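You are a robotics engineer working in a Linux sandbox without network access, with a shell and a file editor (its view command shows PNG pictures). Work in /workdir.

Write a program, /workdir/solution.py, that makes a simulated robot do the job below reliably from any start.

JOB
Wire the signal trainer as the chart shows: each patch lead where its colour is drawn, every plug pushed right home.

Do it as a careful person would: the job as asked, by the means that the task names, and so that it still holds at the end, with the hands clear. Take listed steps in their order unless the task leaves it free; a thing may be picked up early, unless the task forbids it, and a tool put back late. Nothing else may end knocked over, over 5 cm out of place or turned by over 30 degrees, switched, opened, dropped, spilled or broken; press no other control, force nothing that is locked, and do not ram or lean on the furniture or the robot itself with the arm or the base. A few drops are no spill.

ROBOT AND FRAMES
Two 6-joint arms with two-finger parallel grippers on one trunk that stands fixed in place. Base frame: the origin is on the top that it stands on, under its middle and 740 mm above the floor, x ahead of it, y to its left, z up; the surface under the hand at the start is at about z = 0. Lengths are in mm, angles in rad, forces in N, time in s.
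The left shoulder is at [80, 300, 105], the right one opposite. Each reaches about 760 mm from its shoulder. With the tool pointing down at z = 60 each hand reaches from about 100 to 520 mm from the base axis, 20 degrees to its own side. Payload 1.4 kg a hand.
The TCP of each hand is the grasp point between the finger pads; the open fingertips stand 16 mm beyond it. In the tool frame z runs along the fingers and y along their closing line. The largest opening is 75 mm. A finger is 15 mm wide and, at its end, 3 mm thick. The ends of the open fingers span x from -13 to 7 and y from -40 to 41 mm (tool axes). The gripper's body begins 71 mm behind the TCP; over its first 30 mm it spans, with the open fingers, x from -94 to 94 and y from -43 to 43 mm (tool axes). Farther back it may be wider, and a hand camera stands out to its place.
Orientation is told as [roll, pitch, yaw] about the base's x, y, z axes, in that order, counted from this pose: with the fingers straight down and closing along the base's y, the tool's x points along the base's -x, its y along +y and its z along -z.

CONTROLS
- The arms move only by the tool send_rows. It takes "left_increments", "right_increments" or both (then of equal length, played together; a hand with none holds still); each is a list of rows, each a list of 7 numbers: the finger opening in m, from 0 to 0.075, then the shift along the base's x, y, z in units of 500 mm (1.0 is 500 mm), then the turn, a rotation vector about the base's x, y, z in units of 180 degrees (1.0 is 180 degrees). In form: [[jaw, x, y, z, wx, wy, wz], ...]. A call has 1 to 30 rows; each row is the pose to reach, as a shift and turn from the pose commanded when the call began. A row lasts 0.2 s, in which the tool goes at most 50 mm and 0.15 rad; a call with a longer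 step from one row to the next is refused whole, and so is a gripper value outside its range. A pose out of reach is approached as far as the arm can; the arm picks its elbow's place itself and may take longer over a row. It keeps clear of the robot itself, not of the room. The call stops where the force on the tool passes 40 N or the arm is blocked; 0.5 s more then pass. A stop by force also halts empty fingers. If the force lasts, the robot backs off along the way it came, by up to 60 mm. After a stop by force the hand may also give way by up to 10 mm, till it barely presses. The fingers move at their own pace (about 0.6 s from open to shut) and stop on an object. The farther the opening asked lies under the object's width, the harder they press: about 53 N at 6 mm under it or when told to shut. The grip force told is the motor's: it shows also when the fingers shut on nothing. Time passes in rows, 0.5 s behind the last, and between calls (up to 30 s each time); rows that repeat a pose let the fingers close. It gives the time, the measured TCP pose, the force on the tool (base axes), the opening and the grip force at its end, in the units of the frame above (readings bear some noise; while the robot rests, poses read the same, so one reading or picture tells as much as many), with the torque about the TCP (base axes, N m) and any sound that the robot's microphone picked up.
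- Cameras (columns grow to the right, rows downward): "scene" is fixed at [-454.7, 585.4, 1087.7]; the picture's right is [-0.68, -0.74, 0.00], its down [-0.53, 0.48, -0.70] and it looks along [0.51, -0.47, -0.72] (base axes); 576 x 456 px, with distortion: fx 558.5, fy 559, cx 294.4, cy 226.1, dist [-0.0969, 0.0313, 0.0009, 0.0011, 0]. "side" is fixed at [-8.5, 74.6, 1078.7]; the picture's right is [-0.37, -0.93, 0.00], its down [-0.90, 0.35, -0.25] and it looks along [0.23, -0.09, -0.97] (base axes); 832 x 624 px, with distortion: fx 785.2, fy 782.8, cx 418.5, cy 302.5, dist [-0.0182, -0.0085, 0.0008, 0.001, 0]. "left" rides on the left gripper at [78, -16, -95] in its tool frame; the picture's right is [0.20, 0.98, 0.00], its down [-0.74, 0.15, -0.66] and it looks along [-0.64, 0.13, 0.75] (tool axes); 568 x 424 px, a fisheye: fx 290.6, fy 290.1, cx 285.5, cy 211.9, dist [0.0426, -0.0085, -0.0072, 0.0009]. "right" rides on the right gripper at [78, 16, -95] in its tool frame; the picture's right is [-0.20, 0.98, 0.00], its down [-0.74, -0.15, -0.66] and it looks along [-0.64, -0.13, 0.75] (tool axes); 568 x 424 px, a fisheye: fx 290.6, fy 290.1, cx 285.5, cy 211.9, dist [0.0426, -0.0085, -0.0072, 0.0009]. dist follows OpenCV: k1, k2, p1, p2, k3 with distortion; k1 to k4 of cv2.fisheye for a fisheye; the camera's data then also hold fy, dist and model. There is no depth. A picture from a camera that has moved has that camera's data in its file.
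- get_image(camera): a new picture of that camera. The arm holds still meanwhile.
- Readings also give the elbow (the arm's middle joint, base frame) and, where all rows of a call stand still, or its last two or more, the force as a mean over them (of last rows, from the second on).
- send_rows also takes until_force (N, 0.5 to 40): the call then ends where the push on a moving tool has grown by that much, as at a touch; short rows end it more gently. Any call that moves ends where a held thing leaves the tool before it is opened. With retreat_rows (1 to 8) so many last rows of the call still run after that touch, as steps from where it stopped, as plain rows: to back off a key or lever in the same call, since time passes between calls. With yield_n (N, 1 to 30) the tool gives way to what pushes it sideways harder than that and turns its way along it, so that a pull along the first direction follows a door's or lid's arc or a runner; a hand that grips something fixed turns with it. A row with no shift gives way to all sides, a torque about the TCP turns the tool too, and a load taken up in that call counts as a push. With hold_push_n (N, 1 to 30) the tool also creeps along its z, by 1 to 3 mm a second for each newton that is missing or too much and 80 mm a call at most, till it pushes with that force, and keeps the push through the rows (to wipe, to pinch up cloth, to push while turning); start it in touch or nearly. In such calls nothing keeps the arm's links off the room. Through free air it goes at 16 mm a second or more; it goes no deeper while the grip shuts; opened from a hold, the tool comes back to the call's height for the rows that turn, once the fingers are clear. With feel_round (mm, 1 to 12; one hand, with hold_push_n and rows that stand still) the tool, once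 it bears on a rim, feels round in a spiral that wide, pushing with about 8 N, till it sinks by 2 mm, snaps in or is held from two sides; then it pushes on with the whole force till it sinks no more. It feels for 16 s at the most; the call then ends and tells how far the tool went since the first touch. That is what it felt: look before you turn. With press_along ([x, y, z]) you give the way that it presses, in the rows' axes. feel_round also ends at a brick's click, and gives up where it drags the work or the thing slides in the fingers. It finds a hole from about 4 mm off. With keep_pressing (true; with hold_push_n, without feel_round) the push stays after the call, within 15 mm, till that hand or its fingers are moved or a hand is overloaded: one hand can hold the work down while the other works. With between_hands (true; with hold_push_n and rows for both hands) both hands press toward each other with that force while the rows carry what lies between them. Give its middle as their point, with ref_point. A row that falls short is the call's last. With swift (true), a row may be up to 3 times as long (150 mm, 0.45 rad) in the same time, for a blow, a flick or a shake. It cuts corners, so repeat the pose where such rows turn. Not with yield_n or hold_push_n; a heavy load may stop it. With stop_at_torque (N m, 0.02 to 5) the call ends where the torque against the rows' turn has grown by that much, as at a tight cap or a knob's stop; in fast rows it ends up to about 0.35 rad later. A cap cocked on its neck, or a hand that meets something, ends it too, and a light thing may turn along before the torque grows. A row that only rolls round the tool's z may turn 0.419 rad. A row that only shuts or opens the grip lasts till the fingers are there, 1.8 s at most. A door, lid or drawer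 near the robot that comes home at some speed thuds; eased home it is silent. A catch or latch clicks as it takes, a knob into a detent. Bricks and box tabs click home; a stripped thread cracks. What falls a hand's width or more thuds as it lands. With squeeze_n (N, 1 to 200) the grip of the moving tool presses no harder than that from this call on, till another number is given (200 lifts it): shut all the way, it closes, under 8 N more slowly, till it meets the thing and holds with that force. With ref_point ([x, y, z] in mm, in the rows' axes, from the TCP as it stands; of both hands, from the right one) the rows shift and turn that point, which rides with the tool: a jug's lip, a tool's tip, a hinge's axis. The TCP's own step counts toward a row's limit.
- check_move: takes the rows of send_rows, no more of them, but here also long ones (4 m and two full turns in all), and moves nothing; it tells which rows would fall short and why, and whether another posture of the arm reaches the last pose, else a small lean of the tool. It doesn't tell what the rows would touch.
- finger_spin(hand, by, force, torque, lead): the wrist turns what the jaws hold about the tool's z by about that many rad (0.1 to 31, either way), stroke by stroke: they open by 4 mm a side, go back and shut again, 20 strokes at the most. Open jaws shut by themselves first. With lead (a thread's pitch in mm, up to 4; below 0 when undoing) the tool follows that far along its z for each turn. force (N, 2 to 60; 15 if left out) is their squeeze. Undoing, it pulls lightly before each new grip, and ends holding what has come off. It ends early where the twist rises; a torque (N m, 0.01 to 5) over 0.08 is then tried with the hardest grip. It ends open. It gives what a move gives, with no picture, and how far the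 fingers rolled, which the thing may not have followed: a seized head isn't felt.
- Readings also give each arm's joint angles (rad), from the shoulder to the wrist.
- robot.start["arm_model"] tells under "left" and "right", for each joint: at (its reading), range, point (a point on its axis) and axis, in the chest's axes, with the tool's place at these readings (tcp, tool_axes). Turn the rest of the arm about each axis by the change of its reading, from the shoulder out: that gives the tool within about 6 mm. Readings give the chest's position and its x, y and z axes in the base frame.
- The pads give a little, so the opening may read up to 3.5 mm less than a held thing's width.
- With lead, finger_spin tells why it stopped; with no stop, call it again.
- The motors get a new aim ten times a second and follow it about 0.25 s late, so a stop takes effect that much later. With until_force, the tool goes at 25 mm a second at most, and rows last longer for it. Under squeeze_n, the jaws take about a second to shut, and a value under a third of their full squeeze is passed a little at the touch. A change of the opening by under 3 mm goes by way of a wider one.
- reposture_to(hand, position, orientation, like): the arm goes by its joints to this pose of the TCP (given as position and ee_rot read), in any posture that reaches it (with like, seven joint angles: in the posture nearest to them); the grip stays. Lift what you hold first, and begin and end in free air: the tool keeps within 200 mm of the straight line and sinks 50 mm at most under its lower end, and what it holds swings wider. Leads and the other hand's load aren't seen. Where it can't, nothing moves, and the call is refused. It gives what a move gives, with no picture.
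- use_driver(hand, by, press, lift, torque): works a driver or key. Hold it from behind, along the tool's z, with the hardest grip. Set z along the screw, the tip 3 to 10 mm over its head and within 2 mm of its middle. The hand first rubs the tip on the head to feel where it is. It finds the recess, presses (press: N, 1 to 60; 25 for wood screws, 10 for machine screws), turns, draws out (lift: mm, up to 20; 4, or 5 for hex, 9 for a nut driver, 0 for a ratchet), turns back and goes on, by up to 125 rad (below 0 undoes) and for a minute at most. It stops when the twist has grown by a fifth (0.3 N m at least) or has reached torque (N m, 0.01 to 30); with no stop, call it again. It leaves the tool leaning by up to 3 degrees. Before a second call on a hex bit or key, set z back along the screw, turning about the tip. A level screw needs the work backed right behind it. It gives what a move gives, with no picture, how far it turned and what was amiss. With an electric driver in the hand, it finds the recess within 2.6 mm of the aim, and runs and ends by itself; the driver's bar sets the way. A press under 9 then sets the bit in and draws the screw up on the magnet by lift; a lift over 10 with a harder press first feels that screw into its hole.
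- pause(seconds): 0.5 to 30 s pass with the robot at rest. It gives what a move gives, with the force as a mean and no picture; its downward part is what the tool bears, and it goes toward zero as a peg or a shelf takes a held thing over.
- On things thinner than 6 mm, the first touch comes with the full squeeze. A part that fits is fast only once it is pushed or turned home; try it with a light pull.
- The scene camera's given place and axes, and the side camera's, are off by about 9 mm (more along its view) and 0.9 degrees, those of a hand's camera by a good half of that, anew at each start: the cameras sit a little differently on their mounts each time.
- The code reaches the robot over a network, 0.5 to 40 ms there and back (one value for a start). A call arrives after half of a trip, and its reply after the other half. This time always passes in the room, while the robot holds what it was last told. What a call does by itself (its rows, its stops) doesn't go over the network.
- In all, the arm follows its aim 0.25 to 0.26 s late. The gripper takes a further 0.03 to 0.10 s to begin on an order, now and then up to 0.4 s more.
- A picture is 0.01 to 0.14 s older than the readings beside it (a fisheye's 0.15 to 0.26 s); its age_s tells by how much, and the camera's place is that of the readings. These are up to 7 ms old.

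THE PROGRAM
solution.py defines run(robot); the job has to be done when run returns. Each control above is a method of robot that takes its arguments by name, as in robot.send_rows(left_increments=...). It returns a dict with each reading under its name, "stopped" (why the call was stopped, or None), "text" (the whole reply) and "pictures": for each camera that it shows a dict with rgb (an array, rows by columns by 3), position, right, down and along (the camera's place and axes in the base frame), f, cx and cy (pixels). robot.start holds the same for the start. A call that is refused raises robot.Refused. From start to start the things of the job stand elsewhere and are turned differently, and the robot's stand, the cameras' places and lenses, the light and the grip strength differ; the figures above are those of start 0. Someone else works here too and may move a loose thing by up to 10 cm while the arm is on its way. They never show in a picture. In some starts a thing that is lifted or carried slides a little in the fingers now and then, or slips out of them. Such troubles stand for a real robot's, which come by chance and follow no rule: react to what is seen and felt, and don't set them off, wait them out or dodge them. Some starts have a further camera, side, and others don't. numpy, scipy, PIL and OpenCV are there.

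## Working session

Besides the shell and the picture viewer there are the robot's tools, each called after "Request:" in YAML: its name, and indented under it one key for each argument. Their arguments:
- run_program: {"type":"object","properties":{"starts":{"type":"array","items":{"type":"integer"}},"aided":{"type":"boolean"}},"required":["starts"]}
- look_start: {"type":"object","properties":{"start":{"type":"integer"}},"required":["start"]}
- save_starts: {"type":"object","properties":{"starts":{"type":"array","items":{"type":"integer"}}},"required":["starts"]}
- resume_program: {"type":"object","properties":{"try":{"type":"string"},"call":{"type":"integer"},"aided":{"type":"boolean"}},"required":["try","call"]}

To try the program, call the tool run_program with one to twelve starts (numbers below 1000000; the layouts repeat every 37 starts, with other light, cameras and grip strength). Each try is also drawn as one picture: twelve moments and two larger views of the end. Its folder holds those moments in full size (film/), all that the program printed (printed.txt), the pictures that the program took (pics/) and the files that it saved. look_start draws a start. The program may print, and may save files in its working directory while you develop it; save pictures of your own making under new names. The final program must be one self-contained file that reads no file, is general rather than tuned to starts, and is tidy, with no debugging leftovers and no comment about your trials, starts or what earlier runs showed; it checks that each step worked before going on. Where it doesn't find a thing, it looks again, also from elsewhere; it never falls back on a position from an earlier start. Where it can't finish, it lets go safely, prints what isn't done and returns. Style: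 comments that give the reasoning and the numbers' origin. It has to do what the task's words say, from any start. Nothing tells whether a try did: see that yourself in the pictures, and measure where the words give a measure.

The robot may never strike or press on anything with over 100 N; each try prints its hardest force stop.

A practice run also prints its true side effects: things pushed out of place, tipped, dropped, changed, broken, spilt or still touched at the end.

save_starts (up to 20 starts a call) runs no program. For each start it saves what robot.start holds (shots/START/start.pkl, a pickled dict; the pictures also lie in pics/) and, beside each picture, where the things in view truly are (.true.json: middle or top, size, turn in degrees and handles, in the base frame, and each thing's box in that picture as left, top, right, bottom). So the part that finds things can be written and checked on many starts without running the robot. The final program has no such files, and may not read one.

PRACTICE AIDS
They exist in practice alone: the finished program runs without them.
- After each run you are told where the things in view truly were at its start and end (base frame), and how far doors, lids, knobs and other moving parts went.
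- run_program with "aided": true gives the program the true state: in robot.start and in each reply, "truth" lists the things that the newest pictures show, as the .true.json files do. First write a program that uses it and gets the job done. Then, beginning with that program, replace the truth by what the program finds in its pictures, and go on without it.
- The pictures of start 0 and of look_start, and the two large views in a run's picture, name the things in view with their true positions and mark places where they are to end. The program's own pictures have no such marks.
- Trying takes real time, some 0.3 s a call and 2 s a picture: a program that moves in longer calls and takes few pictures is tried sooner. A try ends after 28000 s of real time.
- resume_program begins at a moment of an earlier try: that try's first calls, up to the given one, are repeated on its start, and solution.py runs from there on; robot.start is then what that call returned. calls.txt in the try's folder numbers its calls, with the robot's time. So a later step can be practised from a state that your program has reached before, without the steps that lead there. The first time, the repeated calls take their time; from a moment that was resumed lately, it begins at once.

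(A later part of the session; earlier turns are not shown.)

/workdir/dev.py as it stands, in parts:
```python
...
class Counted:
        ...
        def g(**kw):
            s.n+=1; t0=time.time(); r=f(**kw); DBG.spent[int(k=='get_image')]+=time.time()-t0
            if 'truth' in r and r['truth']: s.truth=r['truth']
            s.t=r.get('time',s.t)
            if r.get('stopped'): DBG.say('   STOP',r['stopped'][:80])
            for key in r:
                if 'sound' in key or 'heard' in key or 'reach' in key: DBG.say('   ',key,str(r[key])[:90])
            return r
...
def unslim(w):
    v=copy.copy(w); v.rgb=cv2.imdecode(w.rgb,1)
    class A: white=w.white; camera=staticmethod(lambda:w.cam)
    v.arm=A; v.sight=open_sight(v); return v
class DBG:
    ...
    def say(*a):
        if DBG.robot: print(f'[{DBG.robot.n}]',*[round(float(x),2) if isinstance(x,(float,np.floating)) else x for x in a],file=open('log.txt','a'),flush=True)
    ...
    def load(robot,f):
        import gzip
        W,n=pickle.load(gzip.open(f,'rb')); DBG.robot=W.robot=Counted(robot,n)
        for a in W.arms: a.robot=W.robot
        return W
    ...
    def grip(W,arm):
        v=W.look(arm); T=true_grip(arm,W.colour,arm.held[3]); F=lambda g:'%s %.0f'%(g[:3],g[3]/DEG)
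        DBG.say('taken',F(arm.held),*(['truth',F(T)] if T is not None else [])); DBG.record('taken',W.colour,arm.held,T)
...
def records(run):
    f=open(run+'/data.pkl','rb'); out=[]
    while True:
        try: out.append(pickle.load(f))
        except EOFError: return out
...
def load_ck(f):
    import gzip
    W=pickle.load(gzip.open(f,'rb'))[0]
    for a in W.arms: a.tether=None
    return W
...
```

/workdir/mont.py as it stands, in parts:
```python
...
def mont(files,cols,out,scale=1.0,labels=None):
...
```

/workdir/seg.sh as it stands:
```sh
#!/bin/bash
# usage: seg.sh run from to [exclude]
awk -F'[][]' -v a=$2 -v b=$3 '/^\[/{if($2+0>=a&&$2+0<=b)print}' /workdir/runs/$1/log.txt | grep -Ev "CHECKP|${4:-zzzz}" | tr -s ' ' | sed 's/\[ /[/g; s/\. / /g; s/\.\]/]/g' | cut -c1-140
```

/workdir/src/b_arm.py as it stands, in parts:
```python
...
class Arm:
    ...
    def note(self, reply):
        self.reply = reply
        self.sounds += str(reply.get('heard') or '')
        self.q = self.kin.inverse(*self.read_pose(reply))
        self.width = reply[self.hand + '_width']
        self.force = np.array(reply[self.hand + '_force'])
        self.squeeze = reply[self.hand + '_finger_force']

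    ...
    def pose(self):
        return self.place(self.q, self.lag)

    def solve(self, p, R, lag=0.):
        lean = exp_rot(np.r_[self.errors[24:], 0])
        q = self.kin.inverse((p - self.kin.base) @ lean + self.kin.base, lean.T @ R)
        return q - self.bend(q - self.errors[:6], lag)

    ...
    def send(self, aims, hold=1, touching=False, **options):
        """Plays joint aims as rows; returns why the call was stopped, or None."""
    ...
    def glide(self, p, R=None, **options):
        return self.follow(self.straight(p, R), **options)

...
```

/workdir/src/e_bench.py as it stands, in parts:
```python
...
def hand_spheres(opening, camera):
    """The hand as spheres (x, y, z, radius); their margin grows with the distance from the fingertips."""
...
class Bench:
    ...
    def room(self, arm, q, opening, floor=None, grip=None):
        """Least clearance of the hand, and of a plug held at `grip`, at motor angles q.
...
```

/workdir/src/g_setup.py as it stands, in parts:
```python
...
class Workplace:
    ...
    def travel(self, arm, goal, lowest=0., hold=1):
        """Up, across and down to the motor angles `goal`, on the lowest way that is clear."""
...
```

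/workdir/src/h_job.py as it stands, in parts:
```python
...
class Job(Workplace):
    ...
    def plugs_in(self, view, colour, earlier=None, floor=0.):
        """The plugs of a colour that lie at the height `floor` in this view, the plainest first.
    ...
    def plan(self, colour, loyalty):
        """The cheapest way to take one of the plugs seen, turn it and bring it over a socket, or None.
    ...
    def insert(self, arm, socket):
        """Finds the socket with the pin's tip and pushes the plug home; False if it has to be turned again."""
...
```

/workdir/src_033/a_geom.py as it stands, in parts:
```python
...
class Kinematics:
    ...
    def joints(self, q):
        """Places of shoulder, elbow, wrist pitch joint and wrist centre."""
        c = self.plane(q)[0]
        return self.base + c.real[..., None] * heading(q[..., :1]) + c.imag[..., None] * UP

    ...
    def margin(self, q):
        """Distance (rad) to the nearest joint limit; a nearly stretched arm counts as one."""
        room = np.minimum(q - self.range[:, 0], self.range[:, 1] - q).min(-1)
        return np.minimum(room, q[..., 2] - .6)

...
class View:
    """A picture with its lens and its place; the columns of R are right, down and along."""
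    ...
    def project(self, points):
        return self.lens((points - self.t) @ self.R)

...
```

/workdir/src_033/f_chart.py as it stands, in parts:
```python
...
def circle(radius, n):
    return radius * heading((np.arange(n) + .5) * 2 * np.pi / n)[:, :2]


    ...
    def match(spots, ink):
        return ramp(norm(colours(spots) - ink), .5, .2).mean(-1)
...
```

View /workdir/v/a.png

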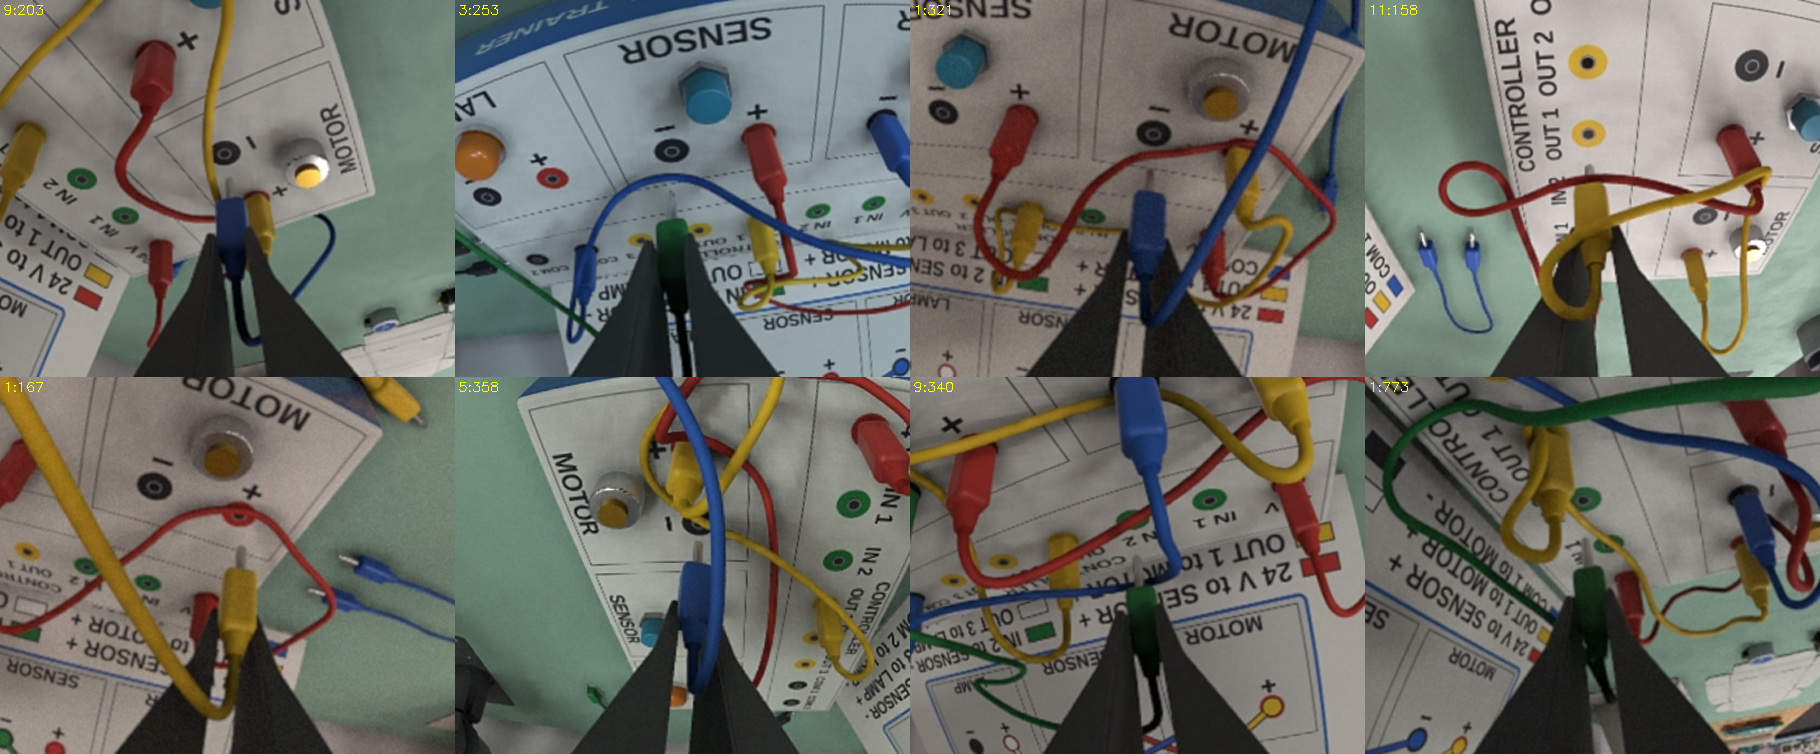

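```bash
cd /workdir; cat mont.py; ls runs/034_start3/film runs/034_start3/pics | head -20; python3 -c "
from PIL import Image
print(Image.open('runs/034_start3/film/11_1040s.png').size, Image.open('runs/034_start3/film.png').size)"; python3 - <<'E'
from dev import *
# views right after each lead is finished, start 3 and 11 : full hand views at next plug approach
ims=[];L=[]
for s in (3,11,9):
    R=[r for r in records(f'runs/034_start{s}') if r[1]=='view']
    import re
    calls=[int(re.match(r'\[(\d+)',l)[1]) for l in open(f'runs/034_start{s}/log.txt') if '] sight' in l]
    socks=[int(l.split()[2]) for l in open(f'runs/034_start{s}/log.txt') if '] sight' in l]
    C={r[0]:r[2] for r in R}
    seen=set()
    for c,k in zip(calls,socks):
        if k in seen or k in(0,10): continue
        seen.add(k); ims.append(cv2.imdecode(C[c].rgb,1)[0:300,70:500,::-1].copy()); L.append(f'{s}:{c} s{k}')
mont(ims[:30],6,'v/a.png',.75,labels=L[:30])
E
```

```text
import cv2,sys,numpy as np
def mont(files,cols,out,scale=1.0,labels=None):
    ims=[cv2.imread(f) if isinstance(f,str) else f for f in files]
    ims=[cv2.resize(i,None,fx=scale,fy=scale,interpolation=cv2.INTER_AREA if scale<1 else cv2.INTER_CUBIC) for i in ims]
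    h=max(i.shape[0] for i in ims);w=max(i.shape[1] for i in ims)
    rows=(len(ims)+cols-1)//cols
    M=np.zeros((rows*h,cols*w,3),np.uint8)
    for k,i in enumerate(ims):
        r,c=divmod(k,cols);M[r*h:r*h+i.shape[0],c*w:c*w+i.shape[1]]=i
        t=labels[k] if labels else (files[k][-28:] if isinstance(files[k],str) else str(k))
        cv2.putText(M,t,(c*w+3,r*h+14),0,0.45,(0,255,255),1)
    cv2.imwrite(out,M)
if __name__=='__main__':
    mont(sys.argv[4:],int(sys.argv[2]),sys.argv[1],float(sys.argv[3]))
runs/034_start3/film:
00_0s.png
01_45s.png
02_92s.png
03_135s.png
04_190s.png
05_266s.png
06_330s.png
07_463s.png
08_637s.png
09_785s.png
10_918s.png
11_1040s.png

runs/034_start3/pics:
000_left.json
000_left.png
000_right.json
000_right.png
000_scene.json
(640, 400) (1280, 1000)
```

View /workdir/v/a.png

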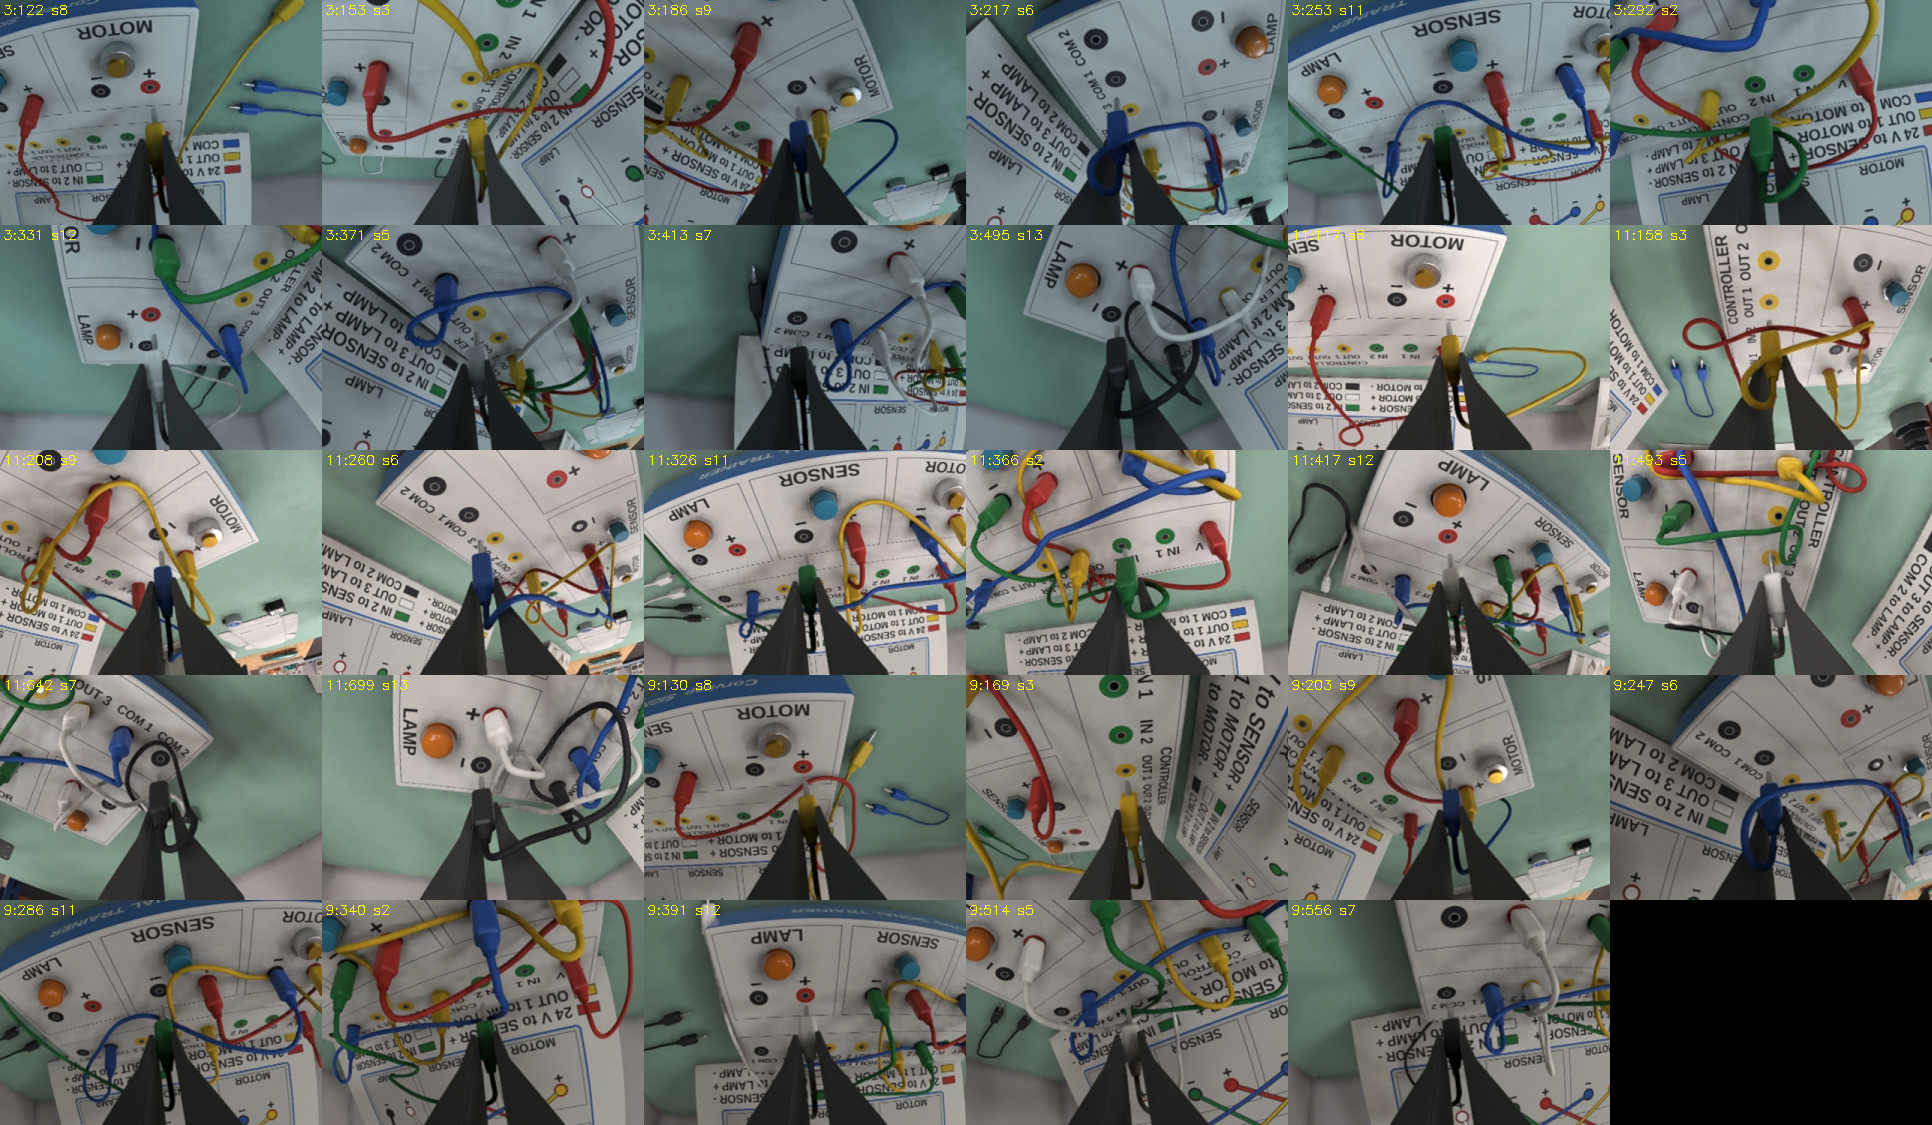

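```bash
cd /workdir; cat > t20.py <<'E'
from dev import *
import sys
# replan at a recorded view and show where the hand would be, on the side picture
ims=[]
for a in sys.argv[2:]:
    s,ck,n,colour=a.split(':'); run=f'runs/{sys.argv[1]}_start{s}'
    W=load_ck(f'{run}/ck_{ck}.pkl'); C={r[0]:r[2] for r in records(run) if r[1]=='view'}
    v=unslim(C[int(n)]); W.colour=colour; arm=W.arms[v.hand=='right']; W.active=arm
    W.bench.restless=min(W.failures[colour],2)*1.5
    W.seen[colour]=W.plugs_in(v,colour); plan=W.plan(colour,3.); g=plan.grasp
    q=plan.arm.solve(g.p+28*UP,g.R); print(a,plan.arm.hand,'slant',g.grip[3]/DEG,'q',np.round(q,2).tolist(),'margin',plan.arm.kin.margin(q),'room',W.bench.room(plan.arm,q,28,0.),'joints',plan.arm.kin.joints(q).round().tolist())
    st=pickle.load(open(f'shots/{s}/start.pkl','rb')); V=View(st['pictures']['side']); im=V.rgb[...,::-1].copy()
    sp=hand_spheres(28,plan.arm.mount.t); pts=g.p+28*UP+sp[:,:3]@g.R.T
    for p,r in zip(pts,sp[:,3]): cv2.circle(im,tuple(V.project(p).astype(int).tolist()),int(r*.75)+1,(255,0,255),1)
    for p in plan.arm.kin.joints(q): cv2.circle(im,tuple(V.project(p).astype(int).tolist()),4,(0,255,255),-1)
    ims.append(im[:430,100:700])
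mont(ims,3,'v/a.png',1.,labels=sys.argv[2:])
E
ls runs/034_start9/ck* runs/034_start13/ck* | tr '\n' ' '; ./seg.sh 034_start9 430 440; ./seg.sh 034_start13 578 584; python3 t20.py 034 1:139:141:yellow 1:183:186:yellow 1:525:533:blue
```

```text
runs/034_start13/ck_104.pkl runs/034_start13/ck_129.pkl runs/034_start13/ck_165.pkl runs/034_start13/ck_174.pkl runs/034_start13/ck_217.pkl runs/034_start13/ck_24.pkl runs/034_start13/ck_257.pkl runs/034_start13/ck_296.pkl runs/034_start13/ck_326.pkl runs/034_start13/ck_377.pkl runs/034_start13/ck_394.pkl runs/034_start13/ck_436.pkl runs/034_start13/ck_487.pkl runs/034_start13/ck_529.pkl runs/034_start13/ck_554.pkl runs/034_start13/ck_586.pkl runs/034_start13/ck_64.pkl runs/034_start13/ck_645.pkl runs/034_start13/ck_651.pkl runs/034_start13/ck_657.pkl runs/034_start13/ck_665.pkl runs/034_start13/ck_671.pkl runs/034_start13/ck_74.pkl runs/034_start13/ck_84.pkl runs/034_start13/ck_94.pkl runs/034_start9/ck_108.pkl runs/034_start9/ck_140.pkl runs/034_start9/ck_180.pkl runs/034_start9/ck_216.pkl runs/034_start9/ck_22.pkl runs/034_start9/ck_223.pkl runs/034_start9/ck_263.pkl runs/034_start9/ck_314.pkl runs/034_start9/ck_370.pkl runs/034_start9/ck_404.pkl runs/034_start9/ck_441.pkl runs/034_start9/ck_452.pkl runs/034_start9/ck_463.pkl runs/034_start9/ck_473.pkl runs/034_start9/ck_532.pkl runs/034_start9/ck_587.pkl runs/034_start9/ck_607.pkl runs/034_start9/ck_624.pkl runs/034_start9/ck_641.pkl runs/034_start9/ck_65.pkl runs/034_start9/ck_658.pkl [430] dragged [-2.8 -7.6 -10.4] [-3.5 6.2 -1.4]
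[431] snap
[432] plans right P 1.6/3.8
[432] travel right way 1 spare 0 to [347.3 -558.7 52.8]
[433] travel strain [0 7 7 6 0 4]
[434] plugs white q0.86 [-119 -166 10] -167 d13 r-14
[434] plans right P 6.0/8.6
[434] travel right way 1 spare 0 to [363.6 -537.5 53.3]
[435] travel strain [0 0 0 0 2 0]
[436] plugs white q0.84! [-120 -166 12] -167 d18 r1 q0.38 [36 -152 9] 13 d-8 r-19 q0.36 [75 -183 7] -101
[436] plans right P 5.7/18.3
[436] == PLAN white 5 right cost 5.73 18.31 slant 102.22 at [-120.2 -166.5 12 ] open 28.0 roll 9.95
[436] travel right way 2 spare 0 to [351.6 -510.1 48.6]
[437] travel strain [0 20 27 64 0 2]
[438] down [-6 2.5 37.1] [-8.5 -2.1 29.7]
[438] SETBACK the fingers came down on something
[578] snap
[579] plans right P 4.0/8.4 right M 0.6/4.3
[579] travel right way 1 spare 0 to [411.1 -611.9 66.4]
[580] travel strain [0 32 98 96 0 0]
[581] plugs white q0.82! [-17 -159 6] 162 q0.44 [-30 -153 9] -35 d6 r-7
[581] plans right P 9.5/13.7
[581] == PLAN white 12 right cost 9.53 13.72 slant 100.1 at [-16.6 -158.9 6.1] open 20.0 roll 19.6
[581] travel right way 2 spare 0 to [374.4 -561.6 48.4]
[582] travel strain [0 6 26 55 0 8]
[583] down [-6.7 1.7 36.9] [-1.2 -7.5 22.1]
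[583] SETBACK the fingers came down on something
1:139:141:yellow left slant -50.1059346423548 q [-0.2, 0.06, 2.14, 0.75, 2.3, 1.32] margin 0.7430840248240562 room 46.47997384440259 joints [[80.0, 296.0, 105.0], [94.0, 293.0, 369.0], [323.0, 247.0, 273.0], [337.0, 244.0, 200.0]]
1:183:186:yellow left slant 60.060494366097466 q [-1.12, -0.05, 2.39, 0.7, 1.11, 1.74] margin 0.3211874341769485 room 13.2761457015288 joints [[69.0, 282.0, 105.0], [63.0, 294.0, 369.0], [158.0, 99.0, 241.0], [162.0, 92.0, 168.0]]
1:525:533:blue right slant -60.25582577719731 q [1.03, 0.96, 0.74, 1.19, 2.05, 1.4] margin 0.13820308652319713 room 20.916418323089985 joints [[71.0, -283.0, 105.0], [182.0, -97.0, 256.0], [311.0, 117.0, 284.0], [321.0, 133.0, 213.0]]
```

View /workdir/v/a.png

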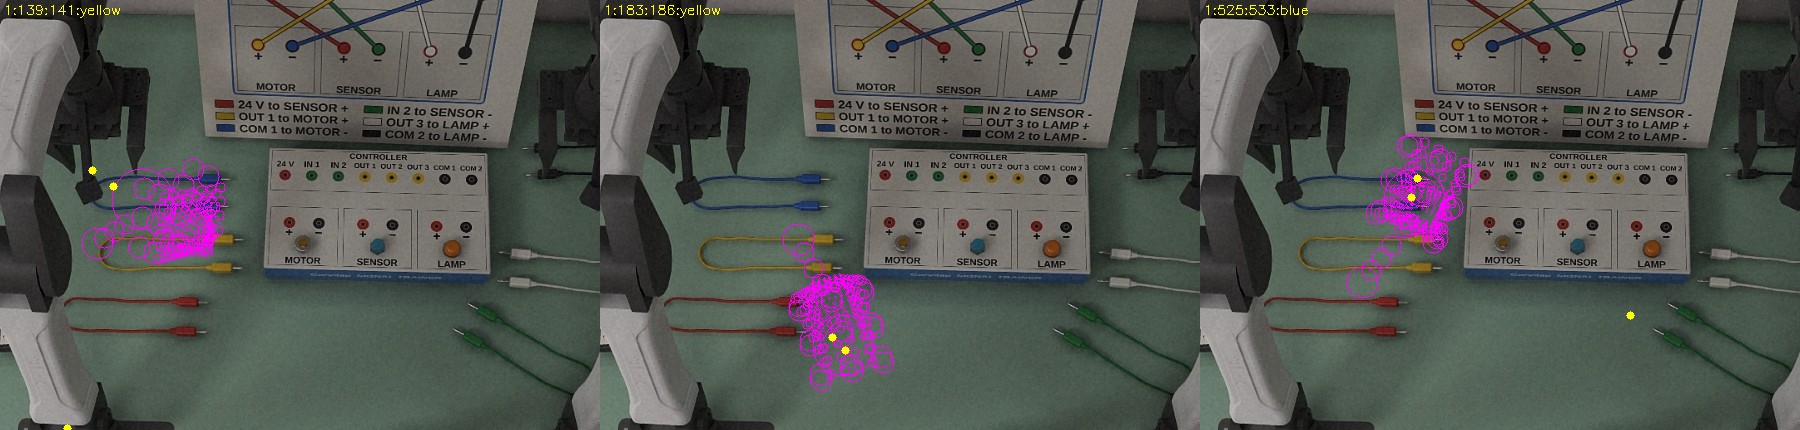

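```bash
cd /workdir; python3 t20.py 034 9:404:436:white 13:554:581:white 1:538:545:blue; python3 - <<'E'
from dev import *
for s,n in((13,581),(1,147),(9,436)):
    C={r[0]:r[2] for r in records(f'runs/034_start{s}') if r[1]=='view'}
    print(s,n,C[n].q.round(2).tolist())
for s in (1,9,13): print(s,pickle.load(open(f'shots/{s}/start.pkl','rb'))['left_position'])
E
for s in 1 2 3 4 5 8 9 11 13; do grep -B1 "travel strain" runs/034_start$s/log.txt | tr -s ' ' | sed 's/\[ /[/g; s/\. / /g; s/\.\]/]/g' | awk -v s=$s '/travel (left|right)/{p=$0} /strain/{x=$0; gsub(/.*strain \[|\]/,"",x); n=split(x,a," "); m=0; for(i=1;i<=n;i++) if(a[i]>m)m=a[i]; if(m>45) print s,p,"|",x}'; done | sed 's/travel //; s/way . spare//' | head -60
```

```text
9:404:436:white right slant 100.54979966510042 q [-0.77, 0.32, 1.78, 0.88, 1.07, -0.97] margin 0.6584467676026461 room 1.6702731818849448 joints [[74.0, -314.0, 105.0], [133.0, -371.0, 356.0], [306.0, -540.0, 284.0], [315.0, -549.0, 211.0]]
13:554:581:white right slant 100.09508307386264 q [-0.81, 0.72, 1.17, 1.27, 1.19, -0.5] margin 0.26201868969520525 room -1.0161640147585729 joints [[74.0, -314.0, 105.0], [194.0, -440.0, 304.0], [368.0, -621.0, 284.0], [367.0, -620.0, 210.0]]
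1:538:545:blue right slant -60.38182733426228 q [1.01, 0.94, 0.78, 1.15, 2.04, 1.37] margin 0.1803610401557929 room 17.888251910901833 joints [[71.0, -283.0, 105.0], [183.0, -102.0, 261.0], [316.0, 111.0, 284.0], [326.0, 128.0, 213.0]]
13 581 [-0.7, 0.83, 0.91, 1.27, 1.49, -0.73]
1 147 [-0.6, 0.05, 1.98, 1.02, 1.73, 0.97]
9 436 [-0.71, 0.73, 1.13, 1.36, 1.58, 0.23]
1 [398.1, 293.4, 113.0]
9 [397.5, 294.1, 103.8]
13 [397.4, 294.2, 112.9]
1 [43] left  0 to [239.9 183 57.2] | 13 0 30 51 0 0
1 [139] left  0 to [334.9 147.9 74.5] | 10 9 13 51 0 1
1 [533] right  0 to [366.5 144.9 47.8] | 0 48 0 104 73 38
1 [543] right  0 to [327.4 141.1 86.3] | 0 0 0 69 55 0
2 [25] left  0 to [251.2 -3.6 175.8] | 0 34 60 21 7 0
2 [157] right  0 to [282.4 -334.3 216.5] | 38 7 32 49 36 43
3 [434] right  0 to [441.5 -361 98.6] | 0 45 76 24 3 0
3 [440] right  0 to [431.5 -525.5 96.1] | 10 2 20 24 49 0
3 [448] right  0 to [374.4 -552.8 94.3] | 3 0 44 49 23 7
4 [883] right  0 to [112.7 -433.5 57.1] | 7 0 34 0 114 36
5 [213] right  0 to [473.1 76.2 85.2] | 0 33 57 7 10 12
5 [223] right  0 to [476.5 77.1 86.1] | 11 30 51 23 0 20
5 [374] right  0 to [454.6 152.9 58.1] | 9 0 60 22 49 0
5 [392] right  0 to [365 175.9 83.7] | 0 32 71 22 1 9
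5 [421] right  0 to [296.8 -331.8 225.3] | 8 0 58 24 52 29
5 [453] right  0 to [455.4 162.2 50.1] | 1 51 51 32 31 6
5 [556] right  0 to [404 -0.2 118 ] | 8 53 35 4 0 9
9 [416] right  0 to [347.7 -500.3 51 ] | 0 26 18 60 0 0
9 [436] right  0 to [351.6 -510.1 48.6] | 0 20 27 64 0 2
9 [587] right  0 to [424.6 -599.7 50.1] | 0 58 41 34 0 0
9 [590] right  0 to [356.5 -576.9 145.6] | 10 52 98 65 20 12
11 [433] right  0 to [485.4 -497.2 96.1] | 2 10 51 33 16 11
13 [417] right  0 to [306.4 -555.7 101.1] | 22 23 80 54 18 0
13 [562] right  0 to [335.6 -576.8 101.9] | 9 13 50 38 31 0
13 [572] right  0 to [357.1 -556.6 59.6] | 0 9 7 59 26 21
13 [579] right  0 to [411.1 -611.9 66.4] | 0 32 98 96 0 0
13 [581] right  0 to [374.4 -561.6 48.4] | 0 6 26 55 0 8
13 [596] right  0 to [369.1 -558.2 59 ] | 0 10 0 50 7 10
13 [651] right  0 to [440.6 -629.1 95.4] | 22 0 57 0 82 46
13 [657] right  0 to [482.2 -610.9 96.2] | 17 0 92 72 58 107
13 [659] right  0 to [464.4 -621 74.2] | 0 8 68 30 21 0
13 [665] right  0 to [440.1 -631.6 92.8] | 37 27 47 40 27 58
13 [671] right  0 to [464 -634.9 60.5] | 0 42 53 58 24 0
13 [673] right  0 to [469.7 -629.1 49.9] | 3 8 46 25 23 1
13 [684] right  0 to [459.3 -629.7 73.2] | 16 12 20 0 16 50
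```

```bash
cd /workdir; cat > solution.py <<'E'
import sys
sys.path.insert(0,'/workdir')
from dev import *
def run(robot):
    z=robot.start['left_position']
    s,ck,todo={113.0:(1,43,[(0,[-0.2, 0.06, 2.14, 0.75, 2.3, 1.32]),(0,[-1.12,-0.05,2.39,0.7,1.11,1.74]),(1,[1.03,0.96,0.74,1.19,2.05,1.4])]),
          103.8:(9,22,[(1,[-0.77,0.32,1.78,0.88,1.07,-0.97])]),
          112.9:(13,24,[(1,[-0.7,0.83,0.91,1.27,1.49,-0.73]),(1,[-0.81,0.72,1.17,1.27,1.19,-0.5])])}[z[2]]
    W=DBG.load(robot,f'/workdir/runs/034_start{s}/ck_{ck}.pkl'); DBG.robot.n=0; W.active=None
    for a in W.arms: a.note(robot.start); a.lag=np.zeros(6); a.tether=None; a.jaw=28
    for i,q in todo:
        a=W.arms[i]
        try: W.travel(a,np.array(q))
        except Setback as e: DBG.say(e)
        DBG.say('at',(a.q-q)*1e3,a.pose[0],a.force)
        a.send([a.q+a.lag]); DBG.say('later',(a.q-q)*1e3,a.pose[0],a.force)
        a.glide(a.pose[0]-22*UP,step=7); DBG.say('down',a.pose[0],a.force,a.strain*1e3)
        for c in ('side','scene',a.hand): W.robot.get_image(camera=c)
        a.glide(a.pose[0]+60*UP)
E
```

```text
(no output)
```

Request:
run_program:
  starts: [1,9,13]
  aided: true

```text
start 1: the program ran to its end; ended at 40 s after 23 calls; force stops 0; side effects: none; picture: runs/035_start1/film.png
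truly, at the start (base frame, mm): red patch lead middle [233.0, 291.0, 3.0]; red banana plug middle [213.0, 189.0, 6.0], turned -96.0 degrees; red banana plug middle [253.0, 189.0, 6.0], turned -98.0 degrees; green patch lead middle [181.0, -274.0, 3.0]; green banana plug middle [213.0, -176.0, 6.0], turned -110.0 degrees; green banana plug middle [248.0, -196.0, 6.0], turned -119.0 degrees; yellow patch lead middle [321.0, 248.0, 3.0]; yellow banana plug middle [301.0, 147.0, 6.0], turned -75.0 degrees; yellow banana plug middle [341.0, 147.0, 6.0], turned -93.0 degrees; white patch lead middle [303.0, -342.0, 3.0]; white banana plug middle [290.0, -240.0, 6.0], turned -84.0 degrees; white banana plug middle [330.0, -242.0, 6.0], turned -93.0 degrees; blue patch lead middle [408.0, 271.0, 3.0]; blue banana plug middle [389.0, 169.0, 6.0], turned -93.0 degrees; blue banana plug middle [429.0, 169.0, 6.0], turned -85.0 degrees; black patch lead middle [475.0, -384.0, 3.0]
truly, at the end (base frame, mm): red patch lead middle [233.0, 291.0, 3.0]; red banana plug middle [213.0, 189.0, 6.0], turned -96.0 degrees; red banana plug middle [253.0, 189.0, 6.0], turned -98.0 degrees; green patch lead middle [181.0, -274.0, 3.0]; green banana plug middle [213.0, -176.0, 6.0], turned -110.0 degrees; green banana plug middle [248.0, -196.0, 6.0], turned -119.0 degrees; yellow patch lead middle [321.0, 248.0, 3.0]; yellow banana plug middle [301.0, 147.0, 6.0], turned -75.0 degrees; yellow banana plug middle [341.0, 147.0, 6.0], turned -93.0 degrees; white patch lead middle [303.0, -342.0, 3.0]; white banana plug middle [290.0, -240.0, 6.0], turned -84.0 degrees; white banana plug middle [330.0, -242.0, 6.0], turned -93.0 degrees; blue patch lead middle [408.0, 271.0, 3.0]; blue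 banana plug middle [389.0, 169.0, 6.0], turned -93.0 degrees; blue banana plug middle [429.0, 169.0, 6.0], turned -85.0 degrees; black patch lead middle [475.0, -384.0, 3.0]

start 9: the program ran to its end; ended at 8 s after 7 calls; force stops 0; side effects: none; picture: runs/035_start9/film.png
truly, at the start (base frame, mm): red patch lead middle [272.0, -25.0, 3.0]; red banana plug middle [270.0, -128.0, 6.0], turned -85.0 degrees; red banana plug middle [310.0, -121.0, 6.0], turned -87.0 degrees; green patch lead middle [206.0, -569.0, 3.0]; green banana plug middle [184.0, -468.0, 6.0], turned -79.0 degrees; green banana plug middle [224.0, -467.0, 6.0], turned -88.0 degrees; yellow patch lead middle [384.0, -29.0, 3.0]; yellow banana plug middle [362.0, -131.0, 6.0], turned -76.0 degrees; yellow banana plug middle [402.0, -132.0, 6.0], turned -95.0 degrees; white patch lead middle [302.0, -635.0, 3.0]; white banana plug middle [308.0, -532.0, 6.0], turned -95.0 degrees; white banana plug middle [347.0, -542.0, 6.0], turned -104.0 degrees; blue patch lead middle [563.0, -22.0, 3.0]; blue banana plug middle [501.0, -104.0, 6.0], turned -119.0 degrees; blue banana plug middle [536.0, -122.0, 6.0], turned -111.0 degrees; black patch lead middle [487.0, -679.0, 3.0]
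truly, at the end (base frame, mm): red patch lead middle [272.0, -25.0, 3.0]; red banana plug middle [270.0, -128.0, 6.0], turned -85.0 degrees; red banana plug middle [310.0, -121.0, 6.0], turned -87.0 degrees; green patch lead middle [206.0, -569.0, 3.0]; green banana plug middle [184.0, -468.0, 6.0], turned -79.0 degrees; green banana plug middle [224.0, -467.0, 6.0], turned -88.0 degrees; yellow patch lead middle [384.0, -29.0, 3.0]; yellow banana plug middle [362.0, -131.0, 6.0], turned -76.0 degrees; yellow banana plug middle [402.0, -132.0, 6.0], turned -95.0 degrees; white patch lead middle [302.0, -635.0, 3.0]; white banana plug middle [308.0, -532.0, 6.0], turned -95.0 degrees; white banana plug middle [347.0, -542.0, 6.0], turned -104.0 degrees; blue patch lead middle [563.0, -22.0, 3.0]; blue banana plug middle [501.0, -104.0, 6.0], turned -119.0 degrees; blue banana plug middle [536.0, -122.0, 6.0], turned -111.0 degrees; black patch lead middle [487.0, -679.0, 3.0]

start 13: the program ran to its end; ended at 16 s after 14 calls; force stops 0; side effects: none; picture: runs/035_start13/film.png
truly, at the start (base frame, mm): red patch lead middle [187.0, -144.0, 3.0]; red banana plug middle [165.0, -245.0, 6.0], turned -97.0 degrees; red banana plug middle [205.0, -246.0, 6.0], turned -99.0 degrees; green patch lead middle [285.0, -712.0, 3.0]; green banana plug middle [229.0, -625.0, 6.0], turned -59.0 degrees; green banana plug middle [266.0, -610.0, 6.0], turned -68.0 degrees; yellow patch lead middle [400.0, -66.0, 4.0]; yellow banana plug middle [373.0, -167.0, 6.0], turned -44.0 degrees; yellow banana plug middle [413.0, -167.0, 6.0], turned 79.0 degrees; white patch lead middle [421.0, -719.0, 3.0]; white banana plug middle [371.0, -629.0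, 6.0], turned -63.0 degrees; white banana plug middle [409.0, -617.0, 6.0], turned -72.0 degrees; blue patch lead middle [453.0, -66.0, 4.0]; blue banana plug middle [453.0, -167.0, 6.0], turned 14.0 degrees; blue banana plug middle [492.0, -164.0, 6.0], turned -60.0 degrees; black patch lead middle [495.0, -727.0, 3.0]
truly, at the end (base frame, mm): red patch lead middle [187.0, -144.0, 3.0]; red banana plug middle [165.0, -245.0, 6.0], turned -97.0 degrees; red banana plug middle [205.0, -246.0, 6.0], turned -99.0 degrees; green patch lead middle [285.0, -712.0, 3.0]; green banana plug middle [229.0, -625.0, 6.0], turned -59.0 degrees; green banana plug middle [266.0, -610.0, 6.0], turned -68.0 degrees; yellow patch lead middle [400.0, -66.0, 4.0]; yellow banana plug middle [373.0, -167.0, 6.0], turned -44.0 degrees; yellow banana plug middle [413.0, -167.0, 6.0], turned 79.0 degrees; white patch lead middle [421.0, -719.0, 3.0]; white banana plug middle [371.0, -629.0, 6.0], turned -63.0 degrees; white banana plug middle [409.0, -617.0, 6.0], turned -72.0 degrees; blue patch lead middle [453.0, -66.0, 4.0]; blue banana plug middle [453.0, -167.0, 6.0], turned 14.0 degrees; blue banana plug middle [492.0, -164.0, 6.0], turned -60.0 degrees; black patch lead middle [495.0, -727.0, 3.0]
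```

```bash
cd /workdir; for s in 1 9 13; do cat runs/035_start$s/log.txt | tr -s ' ' | cut -c1-150; ls runs/035_start$s/pics/*png | tr '\n' ' ' | sed 's/runs[^ ]*pics.//g'; echo; done
```

```text
[0] travel left way 1 spare 0 to [334.7 167.8 44.6]
[1] travel strain [0. 5. 0. 0. 8. 2.]
[1] at [-6. 5. 4.1 -2.2 -8.1 -2. ] [333. 168. 41.3] [ 7. -0.6 -0.1]
[2] later [-5.4 4.9 5.3 -3.5 -6. -1.6] [332.9 167.9 41.2] [6.7 0.5 0.3]
[3] down [332.5 167.6 21.4] [ 1.3 -0.2 3.5] [ 0. 10.8 0. 0. 0. 0. ]
[7] travel left way 2 spare 0 to [272.7 127.5 44. ]
[8] travel strain [ 0. 8. 8. 16. 17. 9.]
[8] at [ 0.5 -7.9 -7.9 16.3 16.7 9.4] [271.2 126.8 45.4] [0.7 0.6 2.3]
[9] later [ 1.8 -6.7 -8.3 11.4 17.3 8.7] [271.8 126.1 45.3] [ 0.1 -0.9 2.5]
[10] down [271. 125.4 24. ] [-0.2 0. 3.4] [0. 2.2 1.3 4.2 0. 0. ]
[14] travel left way 1 spare 0 to [283.7 337.7 218.8]
[16] travel strain [18. 0. 5. 0. 16. 3.]
[16] travel right way 2 spare 0 to [367.1 144. 46.8]
[17] travel strain [ 0. 21. 0. 1. 0. 0.]
[17] at [17.5 21.3 1.3 1. -0.4 2.3] [358.1 147.9 34.9] [ 6.6 14.2 1.4]
[18] later [17.1 18.1 7.6 -4.6 -0.9 0.8] [358.3 147.9 34.9] [ 7.3 13.7 1.1]
[19] down [357.2 145.1 22.4] [ 4.2 12.5 3.5] [ 0. 0. 5.1 24.7 0. 0. ]
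000_left.png 000_right.png 000_scene.png 000_side.png 005_side.png 006_scene.png 007_left.png 013_side.png 014_scene.png 015_left.png 024_side.png 025_scene.png 026_right.png 
[0] travel right way 2 spare 0 to [ 351.8 -509.2 47.2]
[1] travel strain [ 0. 26. 32. 72. 1. 0.]
[1] at [ -0. -25.9 -31.9 71.7 1.2 11.2] [ 346.3 -505.9 63.6] [-2.4 -4.7 15.8]
[2] later [ -0.2 -26.8 -30.7 70.4 1.5 13.2] [ 346.2 -505.9 63.6] [-2.9 -5.3 15.2]
[3] down [ 345.8 -506. 62.1] [-6.2 -5. 23.8] [12.4 38.7 27. 45. 0. 0. ]
000_left.png 000_right.png 000_scene.png 000_side.png 005_side.png 006_scene.png 007_right.png 
[0] travel right way 1 spare 0 to [ 413. -612.2 54.3]
[1] travel strain [ 0. 9. 12. 0. 0. 6.]
[1] at [ 8.2 -8.6 12.4 -2. 0.3 -5.5] [ 413.4 -608.5 54.9] [-9. 7.1 -2.8]
[2] later [ 8.6 -9.6 14. -3.9 1.8 -4.9] [ 413.6 -608.5 55. ] [-8. 6.9 -3.2]
[3] down [ 416.2 -610.5 39.3] [ 4.9 -3.2 2.2] [ 0. 2.3 27.2 14.6 0. 0. ]
[7] travel right way 2 spare 0 to [ 375.4 -563.5 46.7]
[8] travel strain [ 0. 5. 20. 63. 4. 0.]
[8] at [-17.9 -4.7 -19.7 62.8 -31.8 4. ] [ 367.5 -559.2 57.2] [ 2.7 -7.8 11.5]
[9] later [-18.4 -5. -18.9 62.3 -33.1 3.3] [ 367.5 -559.3 57.2] [ 3.4 -8.9 13. ]
[10] down [ 366.3 -559.7 55.6] [ 0.1 -7.3 18.9] [12.5 27.9 31.1 46.6 23.2 0. ]
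000_left.png 000_right.png 000_scene.png 000_side.png 005_side.png 006_scene.png 007_right.png 013_side.png 014_scene.png 015_right.png 
```

```bash
cd /workdir; python3 - <<'E'
from dev import *
ims=[]
def c(f,x0,y0,w,h,k): 
    im=cv2.imread(f)[y0:y0+h,x0:x0+w]; ims.append(cv2.resize(np.clip(im*1.5,0,255).astype(np.uint8),None,fx=k,fy=k,interpolation=cv2.INTER_CUBIC))
ims=[cv2.imread(f'runs/035_start{s}/{n}') for s,ns in((9,('pics/005_side.png','pics/007_right.png','film/'+sorted(os.listdir('runs/035_start9/film'))[7])),(13,('pics/013_side.png','pics/015_right.png','film/'+sorted(os.listdir('runs/035_start13/film'))[9]))) for n in ns]
mont(ims,3,'v/a.png',.8,labels=['']*6)
E
```

```text
(no output)
```

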